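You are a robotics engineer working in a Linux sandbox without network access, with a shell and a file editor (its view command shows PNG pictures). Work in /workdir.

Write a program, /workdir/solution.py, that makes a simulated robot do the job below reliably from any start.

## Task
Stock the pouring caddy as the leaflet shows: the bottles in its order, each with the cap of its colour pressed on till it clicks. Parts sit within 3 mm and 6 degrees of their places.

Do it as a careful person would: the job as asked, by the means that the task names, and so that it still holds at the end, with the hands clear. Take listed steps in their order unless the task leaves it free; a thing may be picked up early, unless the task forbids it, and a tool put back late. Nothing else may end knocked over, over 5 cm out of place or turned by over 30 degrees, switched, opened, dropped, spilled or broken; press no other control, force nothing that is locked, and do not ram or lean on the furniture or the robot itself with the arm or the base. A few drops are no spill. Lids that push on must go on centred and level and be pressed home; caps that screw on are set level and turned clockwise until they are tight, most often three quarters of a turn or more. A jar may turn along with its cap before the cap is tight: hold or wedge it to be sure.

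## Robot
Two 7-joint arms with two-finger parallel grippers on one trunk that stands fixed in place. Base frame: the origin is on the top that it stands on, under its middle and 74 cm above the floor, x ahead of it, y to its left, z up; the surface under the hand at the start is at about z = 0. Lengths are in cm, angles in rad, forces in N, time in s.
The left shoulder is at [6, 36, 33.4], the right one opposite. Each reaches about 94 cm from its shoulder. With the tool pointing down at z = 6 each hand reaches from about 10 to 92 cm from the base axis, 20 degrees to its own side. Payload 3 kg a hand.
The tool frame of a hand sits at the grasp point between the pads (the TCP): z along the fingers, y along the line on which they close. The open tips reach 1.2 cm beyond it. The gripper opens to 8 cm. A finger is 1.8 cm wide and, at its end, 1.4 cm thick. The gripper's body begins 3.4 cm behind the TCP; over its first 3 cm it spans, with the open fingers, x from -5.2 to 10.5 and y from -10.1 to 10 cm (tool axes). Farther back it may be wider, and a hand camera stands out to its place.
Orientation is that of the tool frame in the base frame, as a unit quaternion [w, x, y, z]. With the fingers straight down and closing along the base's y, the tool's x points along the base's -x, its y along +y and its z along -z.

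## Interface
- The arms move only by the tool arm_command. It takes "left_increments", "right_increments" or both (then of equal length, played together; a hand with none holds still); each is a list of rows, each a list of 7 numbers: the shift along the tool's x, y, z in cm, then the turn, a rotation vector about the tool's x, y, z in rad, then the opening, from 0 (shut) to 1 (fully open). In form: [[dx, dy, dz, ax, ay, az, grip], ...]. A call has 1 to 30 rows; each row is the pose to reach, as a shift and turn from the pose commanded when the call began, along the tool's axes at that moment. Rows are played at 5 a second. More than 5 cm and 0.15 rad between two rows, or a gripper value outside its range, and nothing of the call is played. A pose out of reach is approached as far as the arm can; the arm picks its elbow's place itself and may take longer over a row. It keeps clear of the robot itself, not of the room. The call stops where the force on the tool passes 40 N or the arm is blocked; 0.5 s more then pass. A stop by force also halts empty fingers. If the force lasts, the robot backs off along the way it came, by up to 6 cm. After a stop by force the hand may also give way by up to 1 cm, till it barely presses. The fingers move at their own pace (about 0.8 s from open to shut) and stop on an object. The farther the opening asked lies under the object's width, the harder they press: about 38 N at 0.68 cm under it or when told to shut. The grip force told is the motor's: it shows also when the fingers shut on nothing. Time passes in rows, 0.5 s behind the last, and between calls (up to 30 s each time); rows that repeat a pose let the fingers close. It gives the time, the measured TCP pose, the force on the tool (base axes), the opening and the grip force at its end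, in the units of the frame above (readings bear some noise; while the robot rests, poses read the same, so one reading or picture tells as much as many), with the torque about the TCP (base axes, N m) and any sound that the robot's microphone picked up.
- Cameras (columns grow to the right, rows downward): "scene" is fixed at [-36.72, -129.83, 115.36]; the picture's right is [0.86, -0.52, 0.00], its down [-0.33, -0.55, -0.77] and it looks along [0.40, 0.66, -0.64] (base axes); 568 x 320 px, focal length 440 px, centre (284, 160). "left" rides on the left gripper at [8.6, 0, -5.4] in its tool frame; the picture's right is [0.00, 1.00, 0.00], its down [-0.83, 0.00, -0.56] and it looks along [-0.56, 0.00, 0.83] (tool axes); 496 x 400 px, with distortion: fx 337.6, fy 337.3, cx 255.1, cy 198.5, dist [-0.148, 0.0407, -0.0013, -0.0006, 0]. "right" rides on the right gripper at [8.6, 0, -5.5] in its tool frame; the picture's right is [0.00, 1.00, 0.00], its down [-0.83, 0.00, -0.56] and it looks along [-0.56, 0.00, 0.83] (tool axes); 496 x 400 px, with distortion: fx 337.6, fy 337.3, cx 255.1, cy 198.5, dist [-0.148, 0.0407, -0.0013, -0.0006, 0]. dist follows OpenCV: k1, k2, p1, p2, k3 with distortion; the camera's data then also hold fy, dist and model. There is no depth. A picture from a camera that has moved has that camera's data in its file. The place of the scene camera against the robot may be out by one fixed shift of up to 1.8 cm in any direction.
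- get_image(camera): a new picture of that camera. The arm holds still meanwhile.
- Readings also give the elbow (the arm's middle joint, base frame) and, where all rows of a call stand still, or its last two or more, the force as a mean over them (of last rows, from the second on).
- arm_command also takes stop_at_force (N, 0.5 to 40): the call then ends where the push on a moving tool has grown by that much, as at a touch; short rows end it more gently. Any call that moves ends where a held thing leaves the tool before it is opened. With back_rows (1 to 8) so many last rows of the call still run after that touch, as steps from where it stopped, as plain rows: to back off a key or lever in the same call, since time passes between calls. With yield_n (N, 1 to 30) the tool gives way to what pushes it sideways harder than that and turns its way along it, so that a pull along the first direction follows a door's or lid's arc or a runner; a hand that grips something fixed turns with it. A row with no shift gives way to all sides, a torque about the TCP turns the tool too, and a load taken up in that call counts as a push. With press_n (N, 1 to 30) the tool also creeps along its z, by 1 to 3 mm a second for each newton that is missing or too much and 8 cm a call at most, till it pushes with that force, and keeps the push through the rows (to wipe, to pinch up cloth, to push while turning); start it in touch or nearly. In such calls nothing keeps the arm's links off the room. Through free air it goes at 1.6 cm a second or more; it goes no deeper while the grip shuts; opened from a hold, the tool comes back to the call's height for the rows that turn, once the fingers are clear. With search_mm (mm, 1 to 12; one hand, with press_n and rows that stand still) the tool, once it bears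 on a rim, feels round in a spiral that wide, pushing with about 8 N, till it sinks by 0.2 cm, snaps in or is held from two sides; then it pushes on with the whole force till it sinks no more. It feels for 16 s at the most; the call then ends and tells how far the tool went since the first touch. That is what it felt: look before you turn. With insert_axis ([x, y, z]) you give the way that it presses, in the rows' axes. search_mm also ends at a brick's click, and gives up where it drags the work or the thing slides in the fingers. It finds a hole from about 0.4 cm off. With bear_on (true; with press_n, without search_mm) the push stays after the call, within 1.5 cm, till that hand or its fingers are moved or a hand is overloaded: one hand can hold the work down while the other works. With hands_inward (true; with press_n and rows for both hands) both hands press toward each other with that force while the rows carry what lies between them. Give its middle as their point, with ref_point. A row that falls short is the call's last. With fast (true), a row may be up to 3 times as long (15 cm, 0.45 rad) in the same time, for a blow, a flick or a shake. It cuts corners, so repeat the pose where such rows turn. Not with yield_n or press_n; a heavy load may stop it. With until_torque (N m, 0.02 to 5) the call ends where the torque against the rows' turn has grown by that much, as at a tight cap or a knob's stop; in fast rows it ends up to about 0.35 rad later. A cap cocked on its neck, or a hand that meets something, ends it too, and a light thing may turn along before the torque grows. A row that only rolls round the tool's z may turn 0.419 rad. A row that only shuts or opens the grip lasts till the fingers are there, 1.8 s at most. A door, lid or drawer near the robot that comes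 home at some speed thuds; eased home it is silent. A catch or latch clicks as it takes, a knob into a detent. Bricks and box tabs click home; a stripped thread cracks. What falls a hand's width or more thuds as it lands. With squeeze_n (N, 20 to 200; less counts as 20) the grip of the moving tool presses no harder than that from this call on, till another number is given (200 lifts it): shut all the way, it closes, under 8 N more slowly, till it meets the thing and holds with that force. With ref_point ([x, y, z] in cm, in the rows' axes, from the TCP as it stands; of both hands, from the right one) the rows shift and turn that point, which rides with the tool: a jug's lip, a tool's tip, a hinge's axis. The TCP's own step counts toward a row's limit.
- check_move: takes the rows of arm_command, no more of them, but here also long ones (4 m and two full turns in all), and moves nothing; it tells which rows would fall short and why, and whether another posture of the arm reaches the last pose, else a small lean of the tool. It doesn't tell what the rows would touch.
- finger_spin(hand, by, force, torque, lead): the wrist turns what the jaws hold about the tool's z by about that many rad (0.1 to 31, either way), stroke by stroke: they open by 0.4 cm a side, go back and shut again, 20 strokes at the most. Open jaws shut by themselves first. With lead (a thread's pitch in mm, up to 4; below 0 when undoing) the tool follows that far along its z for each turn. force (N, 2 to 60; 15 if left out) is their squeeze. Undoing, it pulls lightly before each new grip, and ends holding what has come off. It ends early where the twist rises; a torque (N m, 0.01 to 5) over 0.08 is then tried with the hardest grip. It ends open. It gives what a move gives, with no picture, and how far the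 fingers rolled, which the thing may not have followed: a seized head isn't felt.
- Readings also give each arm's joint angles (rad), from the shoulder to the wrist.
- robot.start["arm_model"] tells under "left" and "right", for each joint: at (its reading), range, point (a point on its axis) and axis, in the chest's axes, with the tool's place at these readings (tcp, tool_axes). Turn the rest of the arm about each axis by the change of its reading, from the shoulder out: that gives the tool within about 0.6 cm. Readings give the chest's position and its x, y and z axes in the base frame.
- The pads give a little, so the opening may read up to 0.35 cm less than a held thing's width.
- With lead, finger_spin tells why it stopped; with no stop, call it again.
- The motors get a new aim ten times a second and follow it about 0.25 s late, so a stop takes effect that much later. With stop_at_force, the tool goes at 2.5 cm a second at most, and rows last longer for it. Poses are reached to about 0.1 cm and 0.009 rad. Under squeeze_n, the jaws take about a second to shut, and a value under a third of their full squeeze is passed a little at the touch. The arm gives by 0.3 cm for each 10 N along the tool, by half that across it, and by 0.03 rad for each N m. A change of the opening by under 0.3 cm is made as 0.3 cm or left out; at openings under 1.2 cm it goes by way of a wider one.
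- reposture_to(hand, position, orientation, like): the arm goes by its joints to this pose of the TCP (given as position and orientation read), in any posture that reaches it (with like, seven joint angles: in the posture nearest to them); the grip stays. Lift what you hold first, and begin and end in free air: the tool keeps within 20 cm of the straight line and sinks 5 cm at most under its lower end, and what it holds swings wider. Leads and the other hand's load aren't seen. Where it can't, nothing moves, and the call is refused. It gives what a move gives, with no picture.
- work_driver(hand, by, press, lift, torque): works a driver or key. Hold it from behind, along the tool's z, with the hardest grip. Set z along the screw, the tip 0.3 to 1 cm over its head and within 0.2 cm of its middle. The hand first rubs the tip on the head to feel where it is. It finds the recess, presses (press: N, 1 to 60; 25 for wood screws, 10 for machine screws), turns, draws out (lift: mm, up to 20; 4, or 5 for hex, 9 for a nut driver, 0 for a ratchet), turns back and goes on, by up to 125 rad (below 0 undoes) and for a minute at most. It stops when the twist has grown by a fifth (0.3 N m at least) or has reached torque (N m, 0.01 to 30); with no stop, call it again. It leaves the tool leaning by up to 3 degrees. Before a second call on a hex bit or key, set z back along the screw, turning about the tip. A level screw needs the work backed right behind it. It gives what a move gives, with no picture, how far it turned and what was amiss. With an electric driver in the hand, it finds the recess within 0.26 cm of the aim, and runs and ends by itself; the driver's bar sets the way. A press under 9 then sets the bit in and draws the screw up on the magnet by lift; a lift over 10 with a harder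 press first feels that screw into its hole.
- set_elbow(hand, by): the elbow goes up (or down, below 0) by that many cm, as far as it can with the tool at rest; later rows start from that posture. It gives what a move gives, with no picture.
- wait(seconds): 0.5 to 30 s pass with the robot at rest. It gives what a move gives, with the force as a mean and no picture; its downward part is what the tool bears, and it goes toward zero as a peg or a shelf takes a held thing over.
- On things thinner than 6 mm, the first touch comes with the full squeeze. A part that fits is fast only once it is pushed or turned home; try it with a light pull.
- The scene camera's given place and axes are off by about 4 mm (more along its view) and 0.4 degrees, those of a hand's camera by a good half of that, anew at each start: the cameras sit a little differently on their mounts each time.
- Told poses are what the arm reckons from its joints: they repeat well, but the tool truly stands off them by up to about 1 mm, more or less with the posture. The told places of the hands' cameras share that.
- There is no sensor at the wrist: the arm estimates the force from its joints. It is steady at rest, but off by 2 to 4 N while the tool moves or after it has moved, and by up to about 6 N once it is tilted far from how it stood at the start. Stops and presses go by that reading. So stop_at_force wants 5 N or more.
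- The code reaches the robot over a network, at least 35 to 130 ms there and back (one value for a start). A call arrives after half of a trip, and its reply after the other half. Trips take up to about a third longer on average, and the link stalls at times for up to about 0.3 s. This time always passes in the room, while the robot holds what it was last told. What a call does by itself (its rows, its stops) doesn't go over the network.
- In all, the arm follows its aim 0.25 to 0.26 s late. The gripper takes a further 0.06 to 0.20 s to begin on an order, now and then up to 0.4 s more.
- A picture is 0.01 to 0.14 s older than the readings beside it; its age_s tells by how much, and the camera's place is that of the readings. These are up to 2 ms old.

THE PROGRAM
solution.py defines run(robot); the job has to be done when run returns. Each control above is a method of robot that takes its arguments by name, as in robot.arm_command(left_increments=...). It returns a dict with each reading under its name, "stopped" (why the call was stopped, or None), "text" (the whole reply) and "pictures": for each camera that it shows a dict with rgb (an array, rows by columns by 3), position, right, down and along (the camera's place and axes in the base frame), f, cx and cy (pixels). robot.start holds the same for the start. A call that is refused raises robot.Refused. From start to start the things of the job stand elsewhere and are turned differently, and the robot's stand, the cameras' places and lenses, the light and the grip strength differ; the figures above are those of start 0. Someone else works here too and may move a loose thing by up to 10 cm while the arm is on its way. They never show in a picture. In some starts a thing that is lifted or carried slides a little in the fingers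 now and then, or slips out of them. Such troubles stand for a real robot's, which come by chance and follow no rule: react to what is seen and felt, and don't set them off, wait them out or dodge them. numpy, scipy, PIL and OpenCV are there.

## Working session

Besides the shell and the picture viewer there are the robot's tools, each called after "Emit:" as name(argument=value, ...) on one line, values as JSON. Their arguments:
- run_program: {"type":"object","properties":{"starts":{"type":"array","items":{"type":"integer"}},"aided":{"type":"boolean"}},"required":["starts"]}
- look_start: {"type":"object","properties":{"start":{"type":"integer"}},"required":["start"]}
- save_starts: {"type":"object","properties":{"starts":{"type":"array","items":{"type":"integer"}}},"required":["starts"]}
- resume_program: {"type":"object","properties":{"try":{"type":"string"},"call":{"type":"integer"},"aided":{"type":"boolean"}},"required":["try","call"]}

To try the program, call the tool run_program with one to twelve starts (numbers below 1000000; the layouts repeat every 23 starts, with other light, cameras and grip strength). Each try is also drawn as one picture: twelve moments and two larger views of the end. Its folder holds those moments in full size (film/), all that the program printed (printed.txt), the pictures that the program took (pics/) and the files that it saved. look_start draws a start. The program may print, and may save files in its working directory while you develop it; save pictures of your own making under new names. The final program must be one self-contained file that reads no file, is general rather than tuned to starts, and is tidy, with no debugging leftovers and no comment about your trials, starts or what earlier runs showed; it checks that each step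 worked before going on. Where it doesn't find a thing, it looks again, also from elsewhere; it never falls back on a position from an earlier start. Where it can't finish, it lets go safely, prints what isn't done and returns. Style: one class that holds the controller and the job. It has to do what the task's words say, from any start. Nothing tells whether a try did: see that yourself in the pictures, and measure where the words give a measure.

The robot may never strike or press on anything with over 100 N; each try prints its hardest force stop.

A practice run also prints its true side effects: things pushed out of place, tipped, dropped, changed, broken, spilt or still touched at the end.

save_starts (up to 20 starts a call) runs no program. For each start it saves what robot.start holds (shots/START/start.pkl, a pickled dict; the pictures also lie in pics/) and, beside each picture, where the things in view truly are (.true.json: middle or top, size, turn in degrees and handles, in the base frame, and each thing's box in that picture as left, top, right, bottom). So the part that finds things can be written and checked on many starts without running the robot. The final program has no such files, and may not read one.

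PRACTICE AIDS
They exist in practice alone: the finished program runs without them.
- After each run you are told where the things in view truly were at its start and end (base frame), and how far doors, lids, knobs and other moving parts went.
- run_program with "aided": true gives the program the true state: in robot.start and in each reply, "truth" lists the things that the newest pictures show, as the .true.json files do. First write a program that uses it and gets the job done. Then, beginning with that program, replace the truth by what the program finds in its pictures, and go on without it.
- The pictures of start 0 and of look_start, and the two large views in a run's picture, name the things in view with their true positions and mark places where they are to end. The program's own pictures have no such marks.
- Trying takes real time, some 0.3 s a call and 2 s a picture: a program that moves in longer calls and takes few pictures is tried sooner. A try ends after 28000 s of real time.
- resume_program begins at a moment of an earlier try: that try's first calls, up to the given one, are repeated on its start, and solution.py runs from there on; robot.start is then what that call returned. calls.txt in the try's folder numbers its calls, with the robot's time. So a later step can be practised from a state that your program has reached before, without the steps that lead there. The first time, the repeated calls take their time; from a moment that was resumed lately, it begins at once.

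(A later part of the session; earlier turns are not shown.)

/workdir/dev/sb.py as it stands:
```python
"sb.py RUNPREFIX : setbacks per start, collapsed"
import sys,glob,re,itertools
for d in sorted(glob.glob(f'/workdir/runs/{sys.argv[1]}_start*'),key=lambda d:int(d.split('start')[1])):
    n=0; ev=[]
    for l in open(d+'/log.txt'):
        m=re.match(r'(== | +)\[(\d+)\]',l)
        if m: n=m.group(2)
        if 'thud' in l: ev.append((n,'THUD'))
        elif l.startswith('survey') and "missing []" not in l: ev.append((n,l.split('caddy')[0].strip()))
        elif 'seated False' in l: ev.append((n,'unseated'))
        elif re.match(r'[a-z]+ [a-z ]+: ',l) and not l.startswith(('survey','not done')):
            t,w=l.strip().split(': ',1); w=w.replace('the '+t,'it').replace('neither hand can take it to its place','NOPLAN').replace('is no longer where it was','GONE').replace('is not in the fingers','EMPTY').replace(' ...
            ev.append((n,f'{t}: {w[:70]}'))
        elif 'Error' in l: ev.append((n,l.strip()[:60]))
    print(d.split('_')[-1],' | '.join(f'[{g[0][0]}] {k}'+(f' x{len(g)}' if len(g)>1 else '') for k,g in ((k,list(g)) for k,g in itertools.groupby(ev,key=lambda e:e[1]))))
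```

Emit:
run_program(starts=[68,69,70,71,72,73,74,75,76,77,78,79], aided=true)

```text
start 68: the program ran to its end; ended at 9990 s after 4550 calls; force stops 14, the hardest at 60 N; side effects: none; picture: runs/029_start68/film.png
truly, at the start (base frame, cm): pouring caddy middle [31.0, 47.0, 2.1], turned -90.0 degrees; red paint bottle middle [20.4, 48.0, 4.9], turned 0.0 degrees; orange paint bottle middle [41.5, 70.9, 4.9], turned 34.0 degrees; yellow paint bottle middle [10.0, 81.4, 4.9], turned 109.0 degrees; green paint bottle middle [27.5, 76.6, 4.9], turned -146.0 degrees; blue paint bottle middle [11.1, 68.8, 4.9], turned -119.0 degrees; purple paint bottle middle [40.6, 81.1, 4.9], turned 49.0 degrees; split cup middle [30.9, 13.2, 2.5], turned 29.0 degrees; cup divider middle [44.6, 55.7, 3.8], turned -77.0 degrees; paint stirrer middle [46.9, 46.1, 6.3], turned 13.0 degrees; cup divider middle [45.8, 50.8, 3.8], turned -77.0 degrees; paint stirrer middle [48.1, 41.3, 6.3], turned 13.0 degrees; measuring cup middle [18.2, 26.1, 2.4], turned -141.0 degrees; flower strainer middle [44.3, 7.4, 2.7], turned -12.0 degrees; small black canvas middle [47.1, 30.4, 0.9], turned 33.0 degrees; red spout cap middle [9.1, 23.9, 0.9], turned 137.0 degrees
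truly, at the end (base frame, cm): pouring caddy middle [31.0, 47.5, 2.1], turned -90.0 degrees; red paint bottle middle [35.2, 55.6, 6.0], turned -75.0 degrees; orange paint bottle middle [35.3, 39.4, 6.0], turned 21.0 degrees; yellow paint bottle middle [35.2, 50.3, 6.0], turned 80.0 degrees; green paint bottle middle [35.2, 61.0, 6.0], turned -146.0 degrees; blue paint bottle middle [35.4, 34.1, 6.0], turned 108.0 degrees; purple paint bottle middle [35.2, 44.8, 6.0], turned 65.0 degrees; split cup middle [27.5, 59.3, 3.6], turned 90.0 degrees; cup divider middle [27.5, 57.9, 4.8], turned -90.0 degrees; paint stirrer middle [39.3, 18.1, 6.3], turned 78.0 degrees; cup divider middle [27.5, 60.5, 4.8], turned -90.0 degrees; paint stirrer middle [19.6, 38.2, 0.2], turned 121.0 degrees; measuring cup middle [27.6, 51.0, 3.5], turned 105.0 degrees; flower strainer middle [27.6, 44.3, 3.8], turned 101.0 degrees; small black canvas middle [27.7, 37.5, 4.0], turned -178.0 degrees; red spout cap middle [10.3, 27.9, 0.8], turned -124.0 degrees
not done: ['red cap', 'birch stirrer', 'birch stirrer']
END calls 4550 t=9990 real=10251 cpu=3405

start 69: the program ran to its end; ended at 1568 s after 1001 calls; force stops 1, the hardest at 40 N; side effects: none; picture: runs/029_start69/film.png
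truly, at the start (base frame, cm): pouring caddy middle [30.7, -13.7, 2.1], turned -90.0 degrees; red paint bottle middle [39.9, 11.0, 4.9], turned 43.0 degrees; orange paint bottle middle [15.9, 25.6, 4.9], turned 33.0 degrees; yellow paint bottle middle [11.2, -7.7, 4.9], turned 166.0 degrees; green paint bottle middle [23.1, 21.8, 4.9], turned -37.0 degrees; blue paint bottle middle [50.0, 13.9, 4.9], turned -147.0 degrees; purple paint bottle middle [46.5, 5.3, 4.9], turned -58.0 degrees; split cup middle [36.5, -40.5, 2.5], turned -97.0 degrees; cup divider middle [46.3, -6.3, 3.8], turned -92.0 degrees; paint stirrer middle [46.0, -16.1, 6.3], turned -2.0 degrees; cup divider middle [46.2, -11.3, 3.8], turned -92.0 degrees; paint stirrer middle [45.9, -21.1, 6.3], turned -2.0 degrees; measuring cup middle [22.9, -36.1, 2.4], turned 179.0 degrees; flower strainer middle [36.5, -51.3, 2.7], turned 116.0 degrees; small black canvas middle [49.7, -40.7, 0.9], turned 44.0 degrees; red spout cap middle [17.6, -36.5, 0.9], turned -107.0 degrees
truly, at the end (base frame, cm): pouring caddy middle [30.7, -13.7, 2.1], turned -90.0 degrees; red paint bottle middle [34.9, -5.7, 6.0], turned 73.0 degrees; orange paint bottle middle [34.8, -21.8, 6.0], turned 47.0 degrees; yellow paint bottle middle [34.9, -11.0, 6.0], turned -180.0 degrees; green paint bottle middle [35.0, -0.2, 6.0], turned -38.0 degrees; blue paint bottle middle [34.8, -27.2, 6.0], turned 138.0 degrees; purple paint bottle middle [34.9, -16.4, 6.0], turned -28.0 degrees; split cup middle [27.4, -1.8, 3.6], turned 90.0 degrees; cup divider middle [27.4, -3.1, 4.8], turned 89.0 degrees; paint stirrer middle [29.0, -29.1, 6.9], turned -90.0 degrees; cup divider middle [27.4, -0.5, 4.8], turned -91.0 degrees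; paint stirrer middle [25.4, -29.1, 6.9], turned -90.0 degrees; measuring cup middle [27.4, -10.1, 3.5], turned -134.0 degrees; flower strainer middle [27.4, -16.9, 3.8], turned 145.0 degrees; small black canvas middle [27.2, -23.7, 4.0], turned 0.0 degrees; red spout cap middle [34.9, -5.7, 10.3], turned -45.0 degrees
not done: []
END calls 1001 t=1568 real=1996 cpu=297

start 70: the program ran to its end; ended at 1457 s after 926 calls; force stops 0; side effects: none; picture: runs/029_start70/film.png
truly, at the start (base frame, cm): pouring caddy middle [30.9, -0.4, 2.1], turned -91.0 degrees; red paint bottle middle [47.4, 25.4, 4.9], turned 62.0 degrees; orange paint bottle middle [44.5, 37.0, 4.9], turned -86.0 degrees; yellow paint bottle middle [11.4, 12.5, 4.9], turned 120.0 degrees; green paint bottle middle [30.8, 23.0, 4.9], turned 165.0 degrees; purple paint bottle middle [48.1, 14.4, 4.9], turned 165.0 degrees; split cup middle [32.3, -25.5, 2.5], turned -130.0 degrees; cup divider middle [45.0, 7.4, 3.8], turned -76.0 degrees; paint stirrer middle [47.4, -2.1, 6.3], turned 14.0 degrees; cup divider middle [46.3, 2.5, 3.8], turned -76.0 degrees; paint stirrer middle [48.7, -7.0, 6.3], turned 14.0 degrees; measuring cup middle [31.5, -34.3, 2.4], turned 84.0 degrees; small black canvas middle [41.7, -24.7, 0.9], turned -90.0 degrees; red spout cap middle [37.6, -49.0, 0.9], turned -101.0 degrees; orange spout cap middle [47.9, -14.5, 0.9], turned -1.0 degrees; green spout cap middle [54.2, -30.7, 0.9], turned -29.0 degrees
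truly, at the end (base frame, cm): pouring caddy middle [30.9, -0.4, 2.1], turned -91.0 degrees; red paint bottle middle [35.2, 7.6, 6.0], turned 120.0 degrees; orange paint bottle middle [34.9, -8.6, 6.0], turned -176.0 degrees; yellow paint bottle middle [35.1, 2.3, 6.0], turned 88.0 degrees; green paint bottle middle [35.2, 13.0, 6.0], turned 149.0 degrees; blue paint bottle middle [34.9, -13.9, 6.0], turned -179.0 degrees; purple paint bottle middle [35.1, -3.2, 6.0], turned 164.0 degrees; split cup middle [27.7, 11.4, 3.6], turned -91.0 degrees; cup divider middle [27.6, 10.1, 4.8], turned 89.0 degrees; paint stirrer middle [29.0, -15.9, 6.9], turned -91.0 degrees; cup divider middle [27.7, 12.7, 4.8], turned -91.0 degrees; paint stirrer middle [25.4, -15.8, 6.9], turned -91.0 degrees; measuring cup middle [27.6, 3.2, 3.5], turned 69.0 degrees; flower strainer middle [27.4, -3.6, 3.8], turned -124.0 degrees; small black canvas middle [27.3, -10.4, 4.0], turned 90.0 degrees; red spout cap middle [35.2, 7.6, 10.3], turned 14.0 degrees
not done: []
END calls 926 t=1457 real=1773 cpu=169

start 71: the program ran to its end; ended at 1465 s after 935 calls; force stops 0; side effects: none; picture: runs/029_start71/film.png
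truly, at the start (base frame, cm): pouring caddy middle [31.1, 48.1, 2.1], turned -92.0 degrees; red paint bottle middle [38.2, 77.1, 4.9], turned -12.0 degrees; orange paint bottle middle [45.7, 77.3, 4.9], turned -180.0 degrees; yellow paint bottle middle [41.5, 83.8, 4.9], turned -146.0 degrees; green paint bottle middle [27.0, 76.6, 4.9], turned -26.0 degrees; blue paint bottle middle [43.7, 67.7, 4.9], turned -48.0 degrees; purple paint bottle middle [13.7, 74.2, 4.9], turned 131.0 degrees; split cup middle [43.7, 14.2, 2.5], turned -119.0 degrees; cup divider middle [44.7, 55.4, 3.8], turned -85.0 degrees; paint stirrer middle [45.6, 45.7, 6.3], turned 5.0 degrees; cup divider middle [45.1, 50.5, 3.8], turned -85.0 degrees; paint stirrer middle [46.0, 40.7, 6.3], turned 5.0 degrees; measuring cup middle [8.1, 12.0, 2.4], turned -166.0 degrees; flower strainer middle [31.5, 21.9, 2.7], turned -104.0 degrees; small black canvas middle [49.3, 32.4, 0.9], turned 175.0 degrees; red spout cap middle [15.5, 57.1, 0.9], turned 50.0 degrees
truly, at the end (base frame, cm): pouring caddy middle [31.0, 48.2, 2.1], turned -92.0 degrees; red paint bottle middle [35.4, 56.2, 6.0], turned -59.0 degrees; orange paint bottle middle [34.9, 40.0, 6.0], turned 103.0 degrees; yellow paint bottle middle [35.3, 50.8, 6.0], turned 137.0 degrees; green paint bottle middle [35.7, 61.5, 6.0], turned -58.0 degrees; blue paint bottle middle [34.7, 34.6, 6.0], turned -140.0 degrees; purple paint bottle middle [35.0, 45.4, 6.0], turned 98.0 degrees; split cup middle [28.0, 60.1, 3.6], turned -92.0 degrees; cup divider middle [27.9, 58.8, 4.8], turned -92.0 degrees; paint stirrer middle [28.8, 32.8, 6.9], turned -93.0 degrees; cup divider middle [28.1, 61.4, 4.8], turned -92.0 degrees; paint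 stirrer middle [25.2, 33.0, 6.9], turned 88.0 degrees; measuring cup middle [27.7, 51.9, 3.5], turned 97.0 degrees; flower strainer middle [27.4, 45.1, 3.8], turned 104.0 degrees; small black canvas middle [27.1, 38.3, 4.0], turned 178.0 degrees; red spout cap middle [35.4, 56.2, 10.3], turned -21.0 degrees
not done: []
END calls 935 t=1465 real=1792 cpu=222

start 72: the program ran to its end; ended at 1385 s after 831 calls; force stops 0; side effects: none; picture: runs/029_start72/film.png
truly, at the start (base frame, cm): pouring caddy middle [30.7, 36.8, 2.1], turned -90.0 degrees; red paint bottle middle [18.5, 34.1, 4.9], turned 135.0 degrees; yellow paint bottle middle [43.9, 56.6, 4.9], turned 69.0 degrees; green paint bottle middle [29.5, 71.3, 4.9], turned 109.0 degrees; blue paint bottle middle [52.3, 68.4, 4.9], turned 175.0 degrees; split cup middle [43.5, -7.8, 2.5], turned -19.0 degrees; cup divider middle [44.0, 44.5, 3.8], turned -90.0 degrees; paint stirrer middle [44.0, 34.7, 6.3], turned 0.0 degrees; cup divider middle [44.0, 39.5, 3.8], turned -90.0 degrees; paint stirrer middle [44.0, 29.7, 6.3], turned 0.0 degrees; measuring cup middle [50.2, 3.1, 2.4], turned 13.0 degrees; flower strainer middle [9.8, 20.0, 2.7], turned 77.0 degrees; small black canvas middle [34.8, 10.5, 0.9], turned -20.0 degrees; red spout cap middle [44.0, 22.8, 0.9], turned 161.0 degrees; orange spout cap middle [41.9, 14.5, 0.9], turned 91.0 degrees; yellow spout cap middle [12.9, 5.3, 0.9], turned 26.0 degrees
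truly, at the end (base frame, cm): pouring caddy middle [30.8, 36.8, 2.1], turned -90.0 degrees; red paint bottle middle [34.9, 44.9, 6.0], turned 75.0 degrees; orange paint bottle middle [35.0, 28.7, 6.0], turned -125.0 degrees; yellow paint bottle middle [34.9, 39.5, 6.0], turned 38.0 degrees; green paint bottle middle [34.9, 50.4, 6.0], turned 110.0 degrees; blue paint bottle middle [35.1, 23.3, 6.0], turned 176.0 degrees; purple paint bottle middle [34.9, 34.1, 6.0], turned -168.0 degrees; split cup middle [27.4, 48.5, 3.6], turned -89.0 degrees; cup divider middle [27.4, 47.2, 4.8], turned -89.0 degrees; paint stirrer middle [29.3, 21.2, 6.9], turned 90.0 degrees; cup divider middle [27.3, 49.8, 4.8], turned -89.0 degrees; paint stirrer middle [25.7, 21.3, 6.9], turned 90.0 degrees; measuring cup middle [27.4, 40.4, 3.5], turned -138.0 degrees; flower strainer middle [27.4, 33.6, 3.8], turned 123.0 degrees; small black canvas middle [27.4, 26.8, 4.0], turned -90.0 degrees; red spout cap middle [34.9, 44.9, 10.3], turned 38.0 degrees
not done: []
END calls 831 t=1385 real=1734 cpu=220

start 73: the program ran to its end; ended at 1364 s after 907 calls; force stops 0; side effects: none; picture: runs/029_start73/film.png
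truly, at the start (base frame, cm): pouring caddy middle [30.5, 26.1, 2.1], turned -95.0 degrees; red paint bottle middle [44.8, 60.7, 4.9], turned 131.0 degrees; orange paint bottle middle [45.7, 69.5, 4.9], turned 157.0 degrees; yellow paint bottle middle [24.5, 50.5, 4.9], turned -39.0 degrees; green paint bottle middle [34.7, 48.8, 4.9], turned -92.0 degrees; split cup middle [38.0, -9.7, 2.5], turned -107.0 degrees; cup divider middle [46.9, 36.9, 3.8], turned -89.0 degrees; paint stirrer middle [47.0, 27.1, 6.3], turned 1.0 degrees; cup divider middle [46.9, 31.9, 3.8], turned -89.0 degrees; paint stirrer middle [47.1, 22.1, 6.3], turned 1.0 degrees; measuring cup middle [25.7, 1.9, 2.4], turned 10.0 degrees; flower strainer middle [61.0, 0.5, 2.7], turned 81.0 degrees; small black canvas middle [46.8, 13.8, 0.9], turned -148.0 degrees; red spout cap middle [20.7, -7.0, 0.9], turned -128.0 degrees; orange spout cap middle [43.7, 4.6, 0.9], turned 92.0 degrees; yellow spout cap middle [51.4, -13.9, 0.9], turned 99.0 degrees
truly, at the end (base frame, cm): pouring caddy middle [30.5, 26.1, 2.1], turned -94.0 degrees; red paint bottle middle [35.3, 33.8, 6.0], turned 111.0 degrees; orange paint bottle middle [34.0, 17.8, 6.0], turned 32.0 degrees; yellow paint bottle middle [34.9, 28.5, 6.0], turned -118.0 degrees; green paint bottle middle [35.7, 39.2, 6.0], turned -111.0 degrees; blue paint bottle middle [33.6, 12.3, 6.0], turned 1.0 degrees; purple paint bottle middle [34.4, 23.0, 6.0], turned 134.0 degrees; split cup middle [28.0, 38.2, 3.6], turned 86.0 degrees; cup divider middle [27.9, 36.9, 4.8], turned 86.0 degrees; paint stirrer middle [27.7, 10.7, 6.9], turned 85.0 degrees; cup divider middle [28.1, 39.5, 4.8], turned -95.0 degrees; paint stirrer middle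 [24.1, 11.0, 6.9], turned 85.0 degrees; measuring cup middle [27.5, 29.9, 3.5], turned -23.0 degrees; flower strainer middle [26.9, 23.2, 3.8], turned 63.0 degrees; small black canvas middle [26.3, 16.4, 4.0], turned 176.0 degrees; red spout cap middle [35.3, 33.8, 10.3], turned 108.0 degrees
not done: []
END calls 907 t=1364 real=1735 cpu=151

start 74: the program ran to its end; ended at 1295 s after 857 calls; force stops 0; side effects: none; picture: runs/029_start74/film.png
truly, at the start (base frame, cm): pouring caddy middle [19.4, 9.5, 2.1], turned 71.0 degrees; red paint bottle middle [40.0, 22.5, 4.9], turned 41.0 degrees; orange paint bottle middle [39.9, 49.4, 4.9], turned 165.0 degrees; green paint bottle middle [44.0, 32.8, 4.9], turned 95.0 degrees; blue paint bottle middle [35.4, 43.1, 4.9], turned 148.0 degrees; purple paint bottle middle [47.2, 20.3, 4.9], turned -59.0 degrees; split cup middle [49.4, -28.1, 2.5], turned -167.0 degrees; cup divider middle [47.6, 12.1, 3.8], turned -90.0 degrees; paint stirrer middle [47.6, 2.2, 6.3], turned 0.0 degrees; cup divider middle [47.6, 7.1, 3.8], turned -90.0 degrees; paint stirrer middle [47.5, -2.8, 6.3], turned 0.0 degrees; measuring cup middle [49.5, -18.0, 2.4], turned 30.0 degrees; flower strainer middle [37.6, -7.9, 2.7], turned 175.0 degrees; small black canvas middle [32.0, -20.5, 0.9], turned 64.0 degrees; red spout cap middle [38.2, 1.8, 0.9], turned -100.0 degrees; orange spout cap middle [20.9, -30.6, 0.9], turned -105.0 degrees
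truly, at the end (base frame, cm): pouring caddy middle [19.4, 9.5, 2.1], turned 71.0 degrees; red paint bottle middle [12.7, 3.2, 6.0], turned 66.0 degrees; orange paint bottle middle [18.1, 18.6, 6.0], turned 121.0 degrees; yellow paint bottle middle [14.5, 8.4, 6.0], turned 100.0 degrees; blue paint bottle middle [20.0, 23.6, 6.0], turned -141.0 degrees; purple paint bottle middle [16.4, 13.5, 6.0], turned -34.0 degrees; small black canvas middle [26.0, 17.8, 4.0], turned 71.0 degrees; red spout cap middle [12.7, 3.2, 10.3], turned -43.0 degrees; orange spout cap middle [18.1, 18.6, 10.3], turned 3.0 degrees; yellow spout cap middle [14.5, 8.3, 10.3], turned 4.0 degrees; blue spout cap middle [20.0, 23.6, 10.3], turned -20.0 degrees; purple spout cap middle [16.4, 13.5, 10.3], turned -52.0 degrees
not done: []
END calls 857 t=1295 real=1589 cpu=148

start 75: the program ran to its end; ended at 1818 s after 1219 calls; force stops 1, the hardest at 40 N; side effects: none; picture: runs/029_start75/film.png
truly, at the start (base frame, cm): pouring caddy middle [31.0, 17.0, 2.1], turned -90.0 degrees; red paint bottle middle [24.6, 43.1, 4.9], turned 9.0 degrees; orange paint bottle middle [18.0, 42.3, 4.9], turned -131.0 degrees; yellow paint bottle middle [35.9, 40.2, 4.9], turned -12.0 degrees; green paint bottle middle [52.6, 46.5, 4.9], turned 42.0 degrees; blue paint bottle middle [35.1, 57.2, 4.9], turned 49.0 degrees; purple paint bottle middle [46.2, 46.8, 4.9], turned 10.0 degrees; split cup middle [28.0, -12.3, 2.5], turned -166.0 degrees; cup divider middle [47.6, 25.5, 3.8], turned -102.0 degrees; paint stirrer middle [45.6, 16.0, 6.3], turned -12.0 degrees; cup divider middle [46.6, 20.7, 3.8], turned -102.0 degrees; paint stirrer middle [44.5, 11.1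, 6.3], turned -12.0 degrees; flower strainer middle [44.7, 2.3, 2.7], turned 46.0 degrees; orange spout cap middle [19.0, 3.5, 0.9], turned 118.0 degrees; yellow spout cap middle [39.2, -13.6, 0.9], turned -26.0 degrees; green spout cap middle [54.4, -15.2, 0.9], turned -62.0 degrees
truly, at the end (base frame, cm): pouring caddy middle [31.0, 17.0, 2.1], turned -90.0 degrees; red paint bottle middle [35.2, 25.2, 6.0], turned -6.0 degrees; orange paint bottle middle [35.1, 8.9, 6.0], turned -131.0 degrees; yellow paint bottle middle [35.2, 19.8, 6.0], turned 3.0 degrees; green paint bottle middle [35.2, 30.4, 6.0], turned 72.0 degrees; blue paint bottle middle [35.3, 3.5, 6.0], turned -11.0 degrees; purple paint bottle middle [35.2, 14.3, 6.0], turned 26.0 degrees; split cup middle [27.6, 28.8, 3.6], turned 90.0 degrees; cup divider middle [27.6, 27.5, 4.8], turned -90.0 degrees; paint stirrer middle [29.4, 1.5, 6.9], turned -90.0 degrees; cup divider middle [27.6, 30.1, 4.8], turned -90.0 degrees; paint stirrer middle [25.8, 1.5, 6.9], turned -90.0 degrees; measuring cup middle [27.5, 20.5, 3.5], turned -128.0 degrees; flower strainer middle [27.6, 13.8, 3.8], turned 43.0 degrees; small black canvas middle [27.6, 7.0, 4.0], turned 0.0 degrees; red spout cap middle [35.2, 25.2, 10.3], turned -82.0 degrees
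not done: []
END calls 1219 t=1818 real=2062 cpu=205

start 76: the program ran to its end; ended at 1320 s after 881 calls; force stops 0; side effects: none; picture: runs/029_start76/film.png
truly, at the start (base frame, cm): pouring caddy middle [29.0, 14.2, 2.1], turned -92.0 degrees; red paint bottle middle [31.8, 37.8, 4.9], turned 86.0 degrees; orange paint bottle middle [24.9, 53.4, 4.9], turned -63.0 degrees; yellow paint bottle middle [49.5, 35.8, 4.9], turned 63.0 degrees; green paint bottle middle [7.3, 20.8, 4.9], turned 156.0 degrees; blue paint bottle middle [41.3, 36.6, 4.9], turned 19.0 degrees; purple paint bottle middle [36.3, 49.3, 4.9], turned 45.0 degrees; split cup middle [25.7, -11.4, 2.5], turned -119.0 degrees; cup divider middle [45.5, 24.2, 3.8], turned -87.0 degrees; paint stirrer middle [45.9, 14.4, 6.3], turned 3.0 degrees; cup divider middle [45.7, 19.2, 3.8], turned -87.0 degrees; paint stirrer middle [46.2, 9.4, 6.3], turned 3.0 degrees; measuring cup middle [34.9, -21.5, 2.4], turned -63.0 degrees; flower strainer middle [54.4, -9.9, 2.7], turned 79.0 degrees; small black canvas middle [42.6, -0.1, 0.9], turned 90.0 degrees; red spout cap middle [50.1, -4.3, 0.9], turned -15.0 degrees
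truly, at the end (base frame, cm): pouring caddy middle [29.0, 14.3, 2.1], turned -92.0 degrees; red paint bottle middle [33.5, 22.3, 6.0], turned 99.0 degrees; orange paint bottle middle [33.0, 6.1, 6.0], turned 115.0 degrees; yellow paint bottle middle [33.3, 16.9, 6.0], turned -28.0 degrees; green paint bottle middle [33.5, 27.6, 6.0], turned 139.0 degrees; blue paint bottle middle [32.8, 0.7, 6.0], turned -28.0 degrees; purple paint bottle middle [33.2, 11.5, 6.0], turned -122.0 degrees; split cup middle [26.0, 26.2, 3.6], turned -91.0 degrees; cup divider middle [26.0, 24.8, 4.8], turned -92.0 degrees; paint stirrer middle [27.0, -1.2, 6.9], turned -92.0 degrees; cup divider middle [26.0, 27.5, 4.8], turned -91.0 degrees; paint stirrer middle [23.4, -1.1, 6.9], turned 88.0 degrees; measuring cup middle [25.8, 17.9, 3.5], turned 132.0 degrees; flower strainer middle [25.6, 11.1, 3.8], turned 107.0 degrees; small black canvas middle [25.3, 4.3, 4.0], turned -92.0 degrees; red spout cap middle [33.5, 22.3, 10.3], turned -95.0 degrees
not done: []
END calls 881 t=1320 real=1596 cpu=136

start 77: the program ran to its end; ended at 1115 s after 750 calls; force stops 1, the hardest at 40 N; side effects: none; picture: runs/029_start77/film.png
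truly, at the start (base frame, cm): pouring caddy middle [22.1, 8.5, 2.1], turned -113.0 degrees; red paint bottle middle [29.6, 46.3, 4.9], turned -75.0 degrees; orange paint bottle middle [49.0, 40.9, 4.9], turned -29.0 degrees; yellow paint bottle middle [41.9, 30.1, 4.9], turned -47.0 degrees; green paint bottle middle [41.9, 37.4, 4.9], turned 70.0 degrees; blue paint bottle middle [18.9, 34.7, 4.9], turned -102.0 degrees; purple paint bottle middle [40.7, 21.1, 4.9], turned -119.0 degrees; split cup middle [20.8, -36.4, 2.5], turned -130.0 degrees; cup divider middle [47.6, 13.5, 3.8], turned -86.0 degrees; paint stirrer middle [48.4, 3.7, 6.3], turned 4.0 degrees; cup divider middle [48.0, 8.5, 3.8], turned -86.0 degrees; paint stirrer middle [48.8, -1.3, 6.3], turned 4.0 degrees; measuring cup middle [40.0, -0.3, 2.4], turned -174.0 degrees; flower strainer middle [28.5, -24.4, 2.7], turned -130.0 degrees; small black canvas middle [8.8, -21.6, 0.9], turned 112.0 degrees; red spout cap middle [44.0, -9.9, 0.9], turned -143.0 degrees
truly, at the end (base frame, cm): pouring caddy middle [22.2, 8.4, 2.1], turned -113.0 degrees; red paint bottle middle [29.2, 14.3, 6.0], turned -158.0 degrees; orange paint bottle middle [23.0, -0.7, 6.0], turned -81.0 degrees; yellow paint bottle middle [27.1, 9.3, 6.0], turned -71.0 degrees; green paint bottle middle [31.3, 19.2, 6.0], turned 18.0 degrees; blue paint bottle middle [20.9, -5.5, 6.0], turned -124.0 degrees; purple paint bottle middle [25.1, 4.4, 6.0], turned -112.0 degrees; split cup middle [23.7, 20.6, 3.6], turned -113.0 degrees; cup divider middle [23.2, 19.4, 4.8], turned 67.0 degrees; paint stirrer middle [14.8, -5.3, 6.9], turned -113.0 degrees; cup divider middle [24.2, 21.8, 4.8], turned 67.0 degrees; paint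 stirrer middle [11.6, -3.9, 6.9], turned 67.0 degrees; measuring cup middle [20.6, 13.1, 3.5], turned 146.0 degrees; flower strainer middle [17.9, 6.8, 3.8], turned -175.0 degrees; small black canvas middle [15.3, 0.5, 4.0], turned -23.0 degrees; red spout cap middle [29.2, 14.3, 10.3], turned 10.0 degrees
not done: []
END calls 750 t=1115 real=1335 cpu=80

start 78: the program ran to its end; ended at 2365 s after 1446 calls; force stops 0; side effects: none; picture: runs/029_start78/film.png
truly, at the start (base frame, cm): pouring caddy middle [25.9, 49.8, 2.1], turned -88.0 degrees; red paint bottle middle [8.9, 76.0, 4.9], turned 154.0 degrees; orange paint bottle middle [7.2, 47.6, 4.9], turned -158.0 degrees; yellow paint bottle middle [27.5, 92.7, 4.9], turned 137.0 degrees; green paint bottle middle [29.8, 85.0, 4.9], turned -99.0 degrees; blue paint bottle middle [41.3, 78.5, 4.9], turned 81.0 degrees; purple paint bottle middle [16.7, 73.2, 4.9], turned 76.0 degrees; split cup middle [22.2, 6.1, 2.5], turned -103.0 degrees; cup divider middle [40.4, 55.5, 3.8], turned -93.0 degrees; paint stirrer middle [40.0, 45.7, 6.3], turned -3.0 degrees; cup divider middle [40.2, 50.5, 3.8], turned -93.0 degrees; paint stirrer middle [39.7, 40.7, 6.3], turned -3.0 degrees; flower strainer middle [37.5, 8.8, 2.7], turned 120.0 degrees; small black canvas middle [34.8, 17.2, 0.9], turned 7.0 degrees; red spout cap middle [16.7, 18.2, 0.9], turned 65.0 degrees; green spout cap middle [40.0, 34.3, 0.9], turned 60.0 degrees
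truly, at the end (base frame, cm): pouring caddy middle [26.0, 49.8, 2.1], turned -87.0 degrees; red paint bottle middle [29.7, 58.1, 6.0], turned 97.0 degrees; orange paint bottle middle [30.6, 42.0, 6.0], turned 10.0 degrees; yellow paint bottle middle [29.9, 52.7, 6.0], turned 155.0 degrees; green paint bottle middle [29.4, 63.5, 6.0], turned -97.0 degrees; blue paint bottle middle [30.9, 36.6, 6.0], turned 24.0 degrees; purple paint bottle middle [30.3, 47.3, 6.0], turned 18.0 degrees; split cup middle [22.0, 61.4, 3.6], turned 93.0 degrees; cup divider middle [22.0, 60.1, 4.8], turned -87.0 degrees; paint stirrer middle [25.3, 34.3, 6.9], turned -87.0 degrees; cup divider middle [21.9, 62.7, 4.8], turned -87.0 degrees; paint stirrer middle [21.4, 34.1, 6.9], turned 93.0 degrees; measuring cup middle [41.9, 95.6, 2.4], turned 177.0 degrees; flower strainer middle [22.8, 46.5, 3.8], turned -77.0 degrees; small black canvas middle [23.2, 39.6, 4.0], turned -87.0 degrees; red spout cap middle [29.7, 58.1, 10.3], turned 33.0 degrees
not done: ['sky measuring cup']
END calls 1446 t=2365 real=2754 cpu=456

start 79: the program ran to its end; ended at 1485 s after 968 calls; force stops 0; side effects: none; picture: runs/029_start79/film.png
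truly, at the start (base frame, cm): pouring caddy middle [29.2, 12.0, 2.1], turned -91.0 degrees; red paint bottle middle [26.4, 35.3, 4.9], turned -122.0 degrees; orange paint bottle middle [40.8, 47.8, 4.9], turned 9.0 degrees; yellow paint bottle middle [57.8, 54.4, 4.9], turned 102.0 degrees; green paint bottle middle [36.7, 40.9, 4.9], turned 108.0 degrees; purple paint bottle middle [43.0, 32.6, 4.9], turned 4.0 degrees; split cup middle [39.5, -26.8, 2.5], turned 115.0 degrees; cup divider middle [43.6, 22.8, 3.8], turned -85.0 degrees; paint stirrer middle [44.4, 13.1, 6.3], turned 5.0 degrees; cup divider middle [44.0, 17.9, 3.8], turned -85.0 degrees; paint stirrer middle [44.9, 8.1, 6.3], turned 5.0 degrees; measuring cup middle [10.3, 4.2, 2.4], turned -87.0 degrees; flower strainer middle [43.4, 0.9, 2.7], turned 85.0 degrees; small black canvas middle [47.0, -13.3, 0.9], turned -13.0 degrees; red spout cap middle [14.3, -16.4, 0.9], turned -122.0 degrees; orange spout cap middle [61.1, -9.0, 0.9], turned -180.0 degrees
truly, at the end (base frame, cm): pouring caddy middle [29.2, 11.9, 2.1], turned -91.0 degrees; red paint bottle middle [33.5, 20.0, 6.0], turned 162.0 degrees; orange paint bottle middle [33.2, 3.7, 6.0], turned -124.0 degrees; yellow paint bottle middle [33.4, 14.6, 6.0], turned 41.0 degrees; green paint bottle middle [33.5, 25.4, 6.0], turned 76.0 degrees; blue paint bottle middle [33.2, -1.6, 6.0], turned -112.0 degrees; purple paint bottle middle [33.3, 9.2, 6.0], turned -27.0 degrees; split cup middle [26.0, 23.7, 3.6], turned 89.0 degrees; cup divider middle [26.0, 22.4, 4.8], turned -90.0 degrees; paint stirrer middle [27.4, -3.6, 6.9], turned -91.0 degrees; cup divider middle [26.0, 25.0, 4.8], turned -91.0 degrees; paint stirrer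 middle [23.8, -3.6, 6.9], turned -91.0 degrees; measuring cup middle [25.8, 15.5, 3.5], turned 108.0 degrees; flower strainer middle [25.7, 8.8, 3.8], turned 69.0 degrees; small black canvas middle [25.6, 2.0, 4.0], turned -1.0 degrees; red spout cap middle [33.5, 20.0, 10.3], turned -61.0 degrees
not done: []
END calls 968 t=1485 real=1854 cpu=117
```

```bash
cd /workdir; python3 dev/sb.py 029 | cut -c1-2600
```

```text
start68 [283] red cap: it EMPTY | [319] red cap: neither hand can get at it x11 | [596] yellow cap: the right arm cannot get out of the way | [613] yellow cap: no free way for the left arm | [790] blue cap: it EMPTY | [819] THUD | [819] blue cap: stopped (left hand): the held thing left the tool | [833] blue cap: neither hand can get at it x3 | [887] blue cap: row 3 (left hand): the force on the tool changed by as much as was ask | [918] blue cap: row 4 (left hand): the force on the tool changed by as much as was ask | [1053] teal divider: it GONE x2 | [1143] black canvas: no free way for the left arm x7 | [1236] pink strainer: no free way for the left arm x4 | [1249] pink strainer: it EMPTY | [1293] pink strainer: no free way for the left arm | [1367] birch stirrer: it EMPTY | [1451] birch stirrer: it has shifted | [1458] birch stirrer: it EMPTY x3 | [1570] birch stirrer: it GONE | [1601] birch stirrer: row 7 (left hand): the force on the tool passed its limit at 55 N (the | [1609] birch stirrer: row 6 (left hand): the force on the tool passed its limit at 40 N (the | [1617] birch stirrer: row 4 (left hand): the force on the tool passed its limit at 60 N (the | [1624] birch stirrer: row 4 (left hand): the force on the tool passed its limit at 44 N (the | [1632] birch stirrer: row 6 (left hand): the force on the tool passed its limit at 40 N (the | [1645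] birch stirrer: row 4 (left hand): the force on the tool changed by as much as was ask | [1669] birch stirrer: stopped (right hand): the force on the tool passed its limit at 47 N ( | [1676] birch stirrer: stopped (right hand): the force on the tool passed its limit at 45 N ( | [1685] birch stirrer: stopped (right hand): the force on the tool passed its limit at 44 N ( | [1691] birch stirrer: no free way for the right arm x2 | [1705] birch stirrer: the right arm has not reached its posture | [1712] birch stirrer: stopped (right hand): the force on the tool passed its limit at 43 N ( | [1718] birch stirrer: no free way for the right arm | [1789] birch stirrer: no free way for the left arm | [1792] birch stirrer: stopped (left hand): the force on the tool passed its limit at 40 N (t x2 | [1816] red cap: neither hand can get at it x12 | [2234] birch stirrer: it GONE | [2295] birch stirrer: stopped (right hand): the force on the tool passed its limit at 40 N ( | [2303] birch stirrer: row 4 (right hand): the force on the tool changed by as much as was as | [2311] birch stirrer: the right arm has not reached its posture | [2311] birch stirrer: no free way for the right arm | [2315] birch stirrer: it GONE | [23
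start69 [173] blue bottle: no free way for the left arm | [214] green cap: row 2 (left hand): the force on the tool changed by as much as was ask | [478] THUD | [478] purple cap: stopped (left hand): the held thing left the tool | [495] purple cap: no free way for the left arm x2 | [533] orange cap: the left arm cannot get out of the way | [670] white split cup: it does not go in x2 | [706] white split cup: no free way for the right arm | [828] black canvas: no free way for the right arm | [908] sky measuring cup: it does not go in
start70 [712] pink strainer: it does not go in | [723] pink strainer: it EMPTY | [726] THUD | [747] pink strainer: it had to be dragged free x2
start71 [242] green cap: it does not go in | [312] yellow cap: no free way for the right arm | [371] purple cap: no free way for the right arm x2 | [644] pink strainer: no free way for the left arm x10 | [703] sky measuring cup: no free way for the left arm x9
start72 [62] red bottle: no free way for the right arm | [684] pink strainer: no free way for the right arm | [753] birch stirrer: the right arm falls short
start73 [136] purple bottle: the left arm has not reached its posture | [310] THUD | [310] red cap: stopped (left hand): the held thing left the tool | [351] yellow cap: no free way for the right arm | [839] birch stirrer: it does not go in
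start74 [528] orange cap: there was no good place for it
start75 [288] red cap: no free way for the right arm | [612] THUD | [612] purple cap: stopped (left hand): the held thing left the tool | [781] blue cap: it EMPTY | [888] teal divider: it EMPTY | [998] pink strainer: it GONE | [1059] sky measuring cup: it does not go in
start76 [189] orange bottle: the left arm has not reached its posture | [633] white split cup: no free way for the left arm | [660] teal divider: no free way for the right arm
start77 [584] black canvas: it does not go in
start78 [206] orange bottle: no free way for the left arm | [444] yellow cap: it GONE | [717] black canvas: it does not go in | [790] pink strainer: no free way for the left arm x9 | [924] sky measuring cup: no free way for the left arm x9 | [1088] birch stirrer: it does not go in | [1140] pink strainer: no free way for the left arm x8 | [1236] sky measuring cup: no free way for the left arm x18
start79 [418] orange cap: it EMPTY | [460] orange cap: it does not go in x10
```

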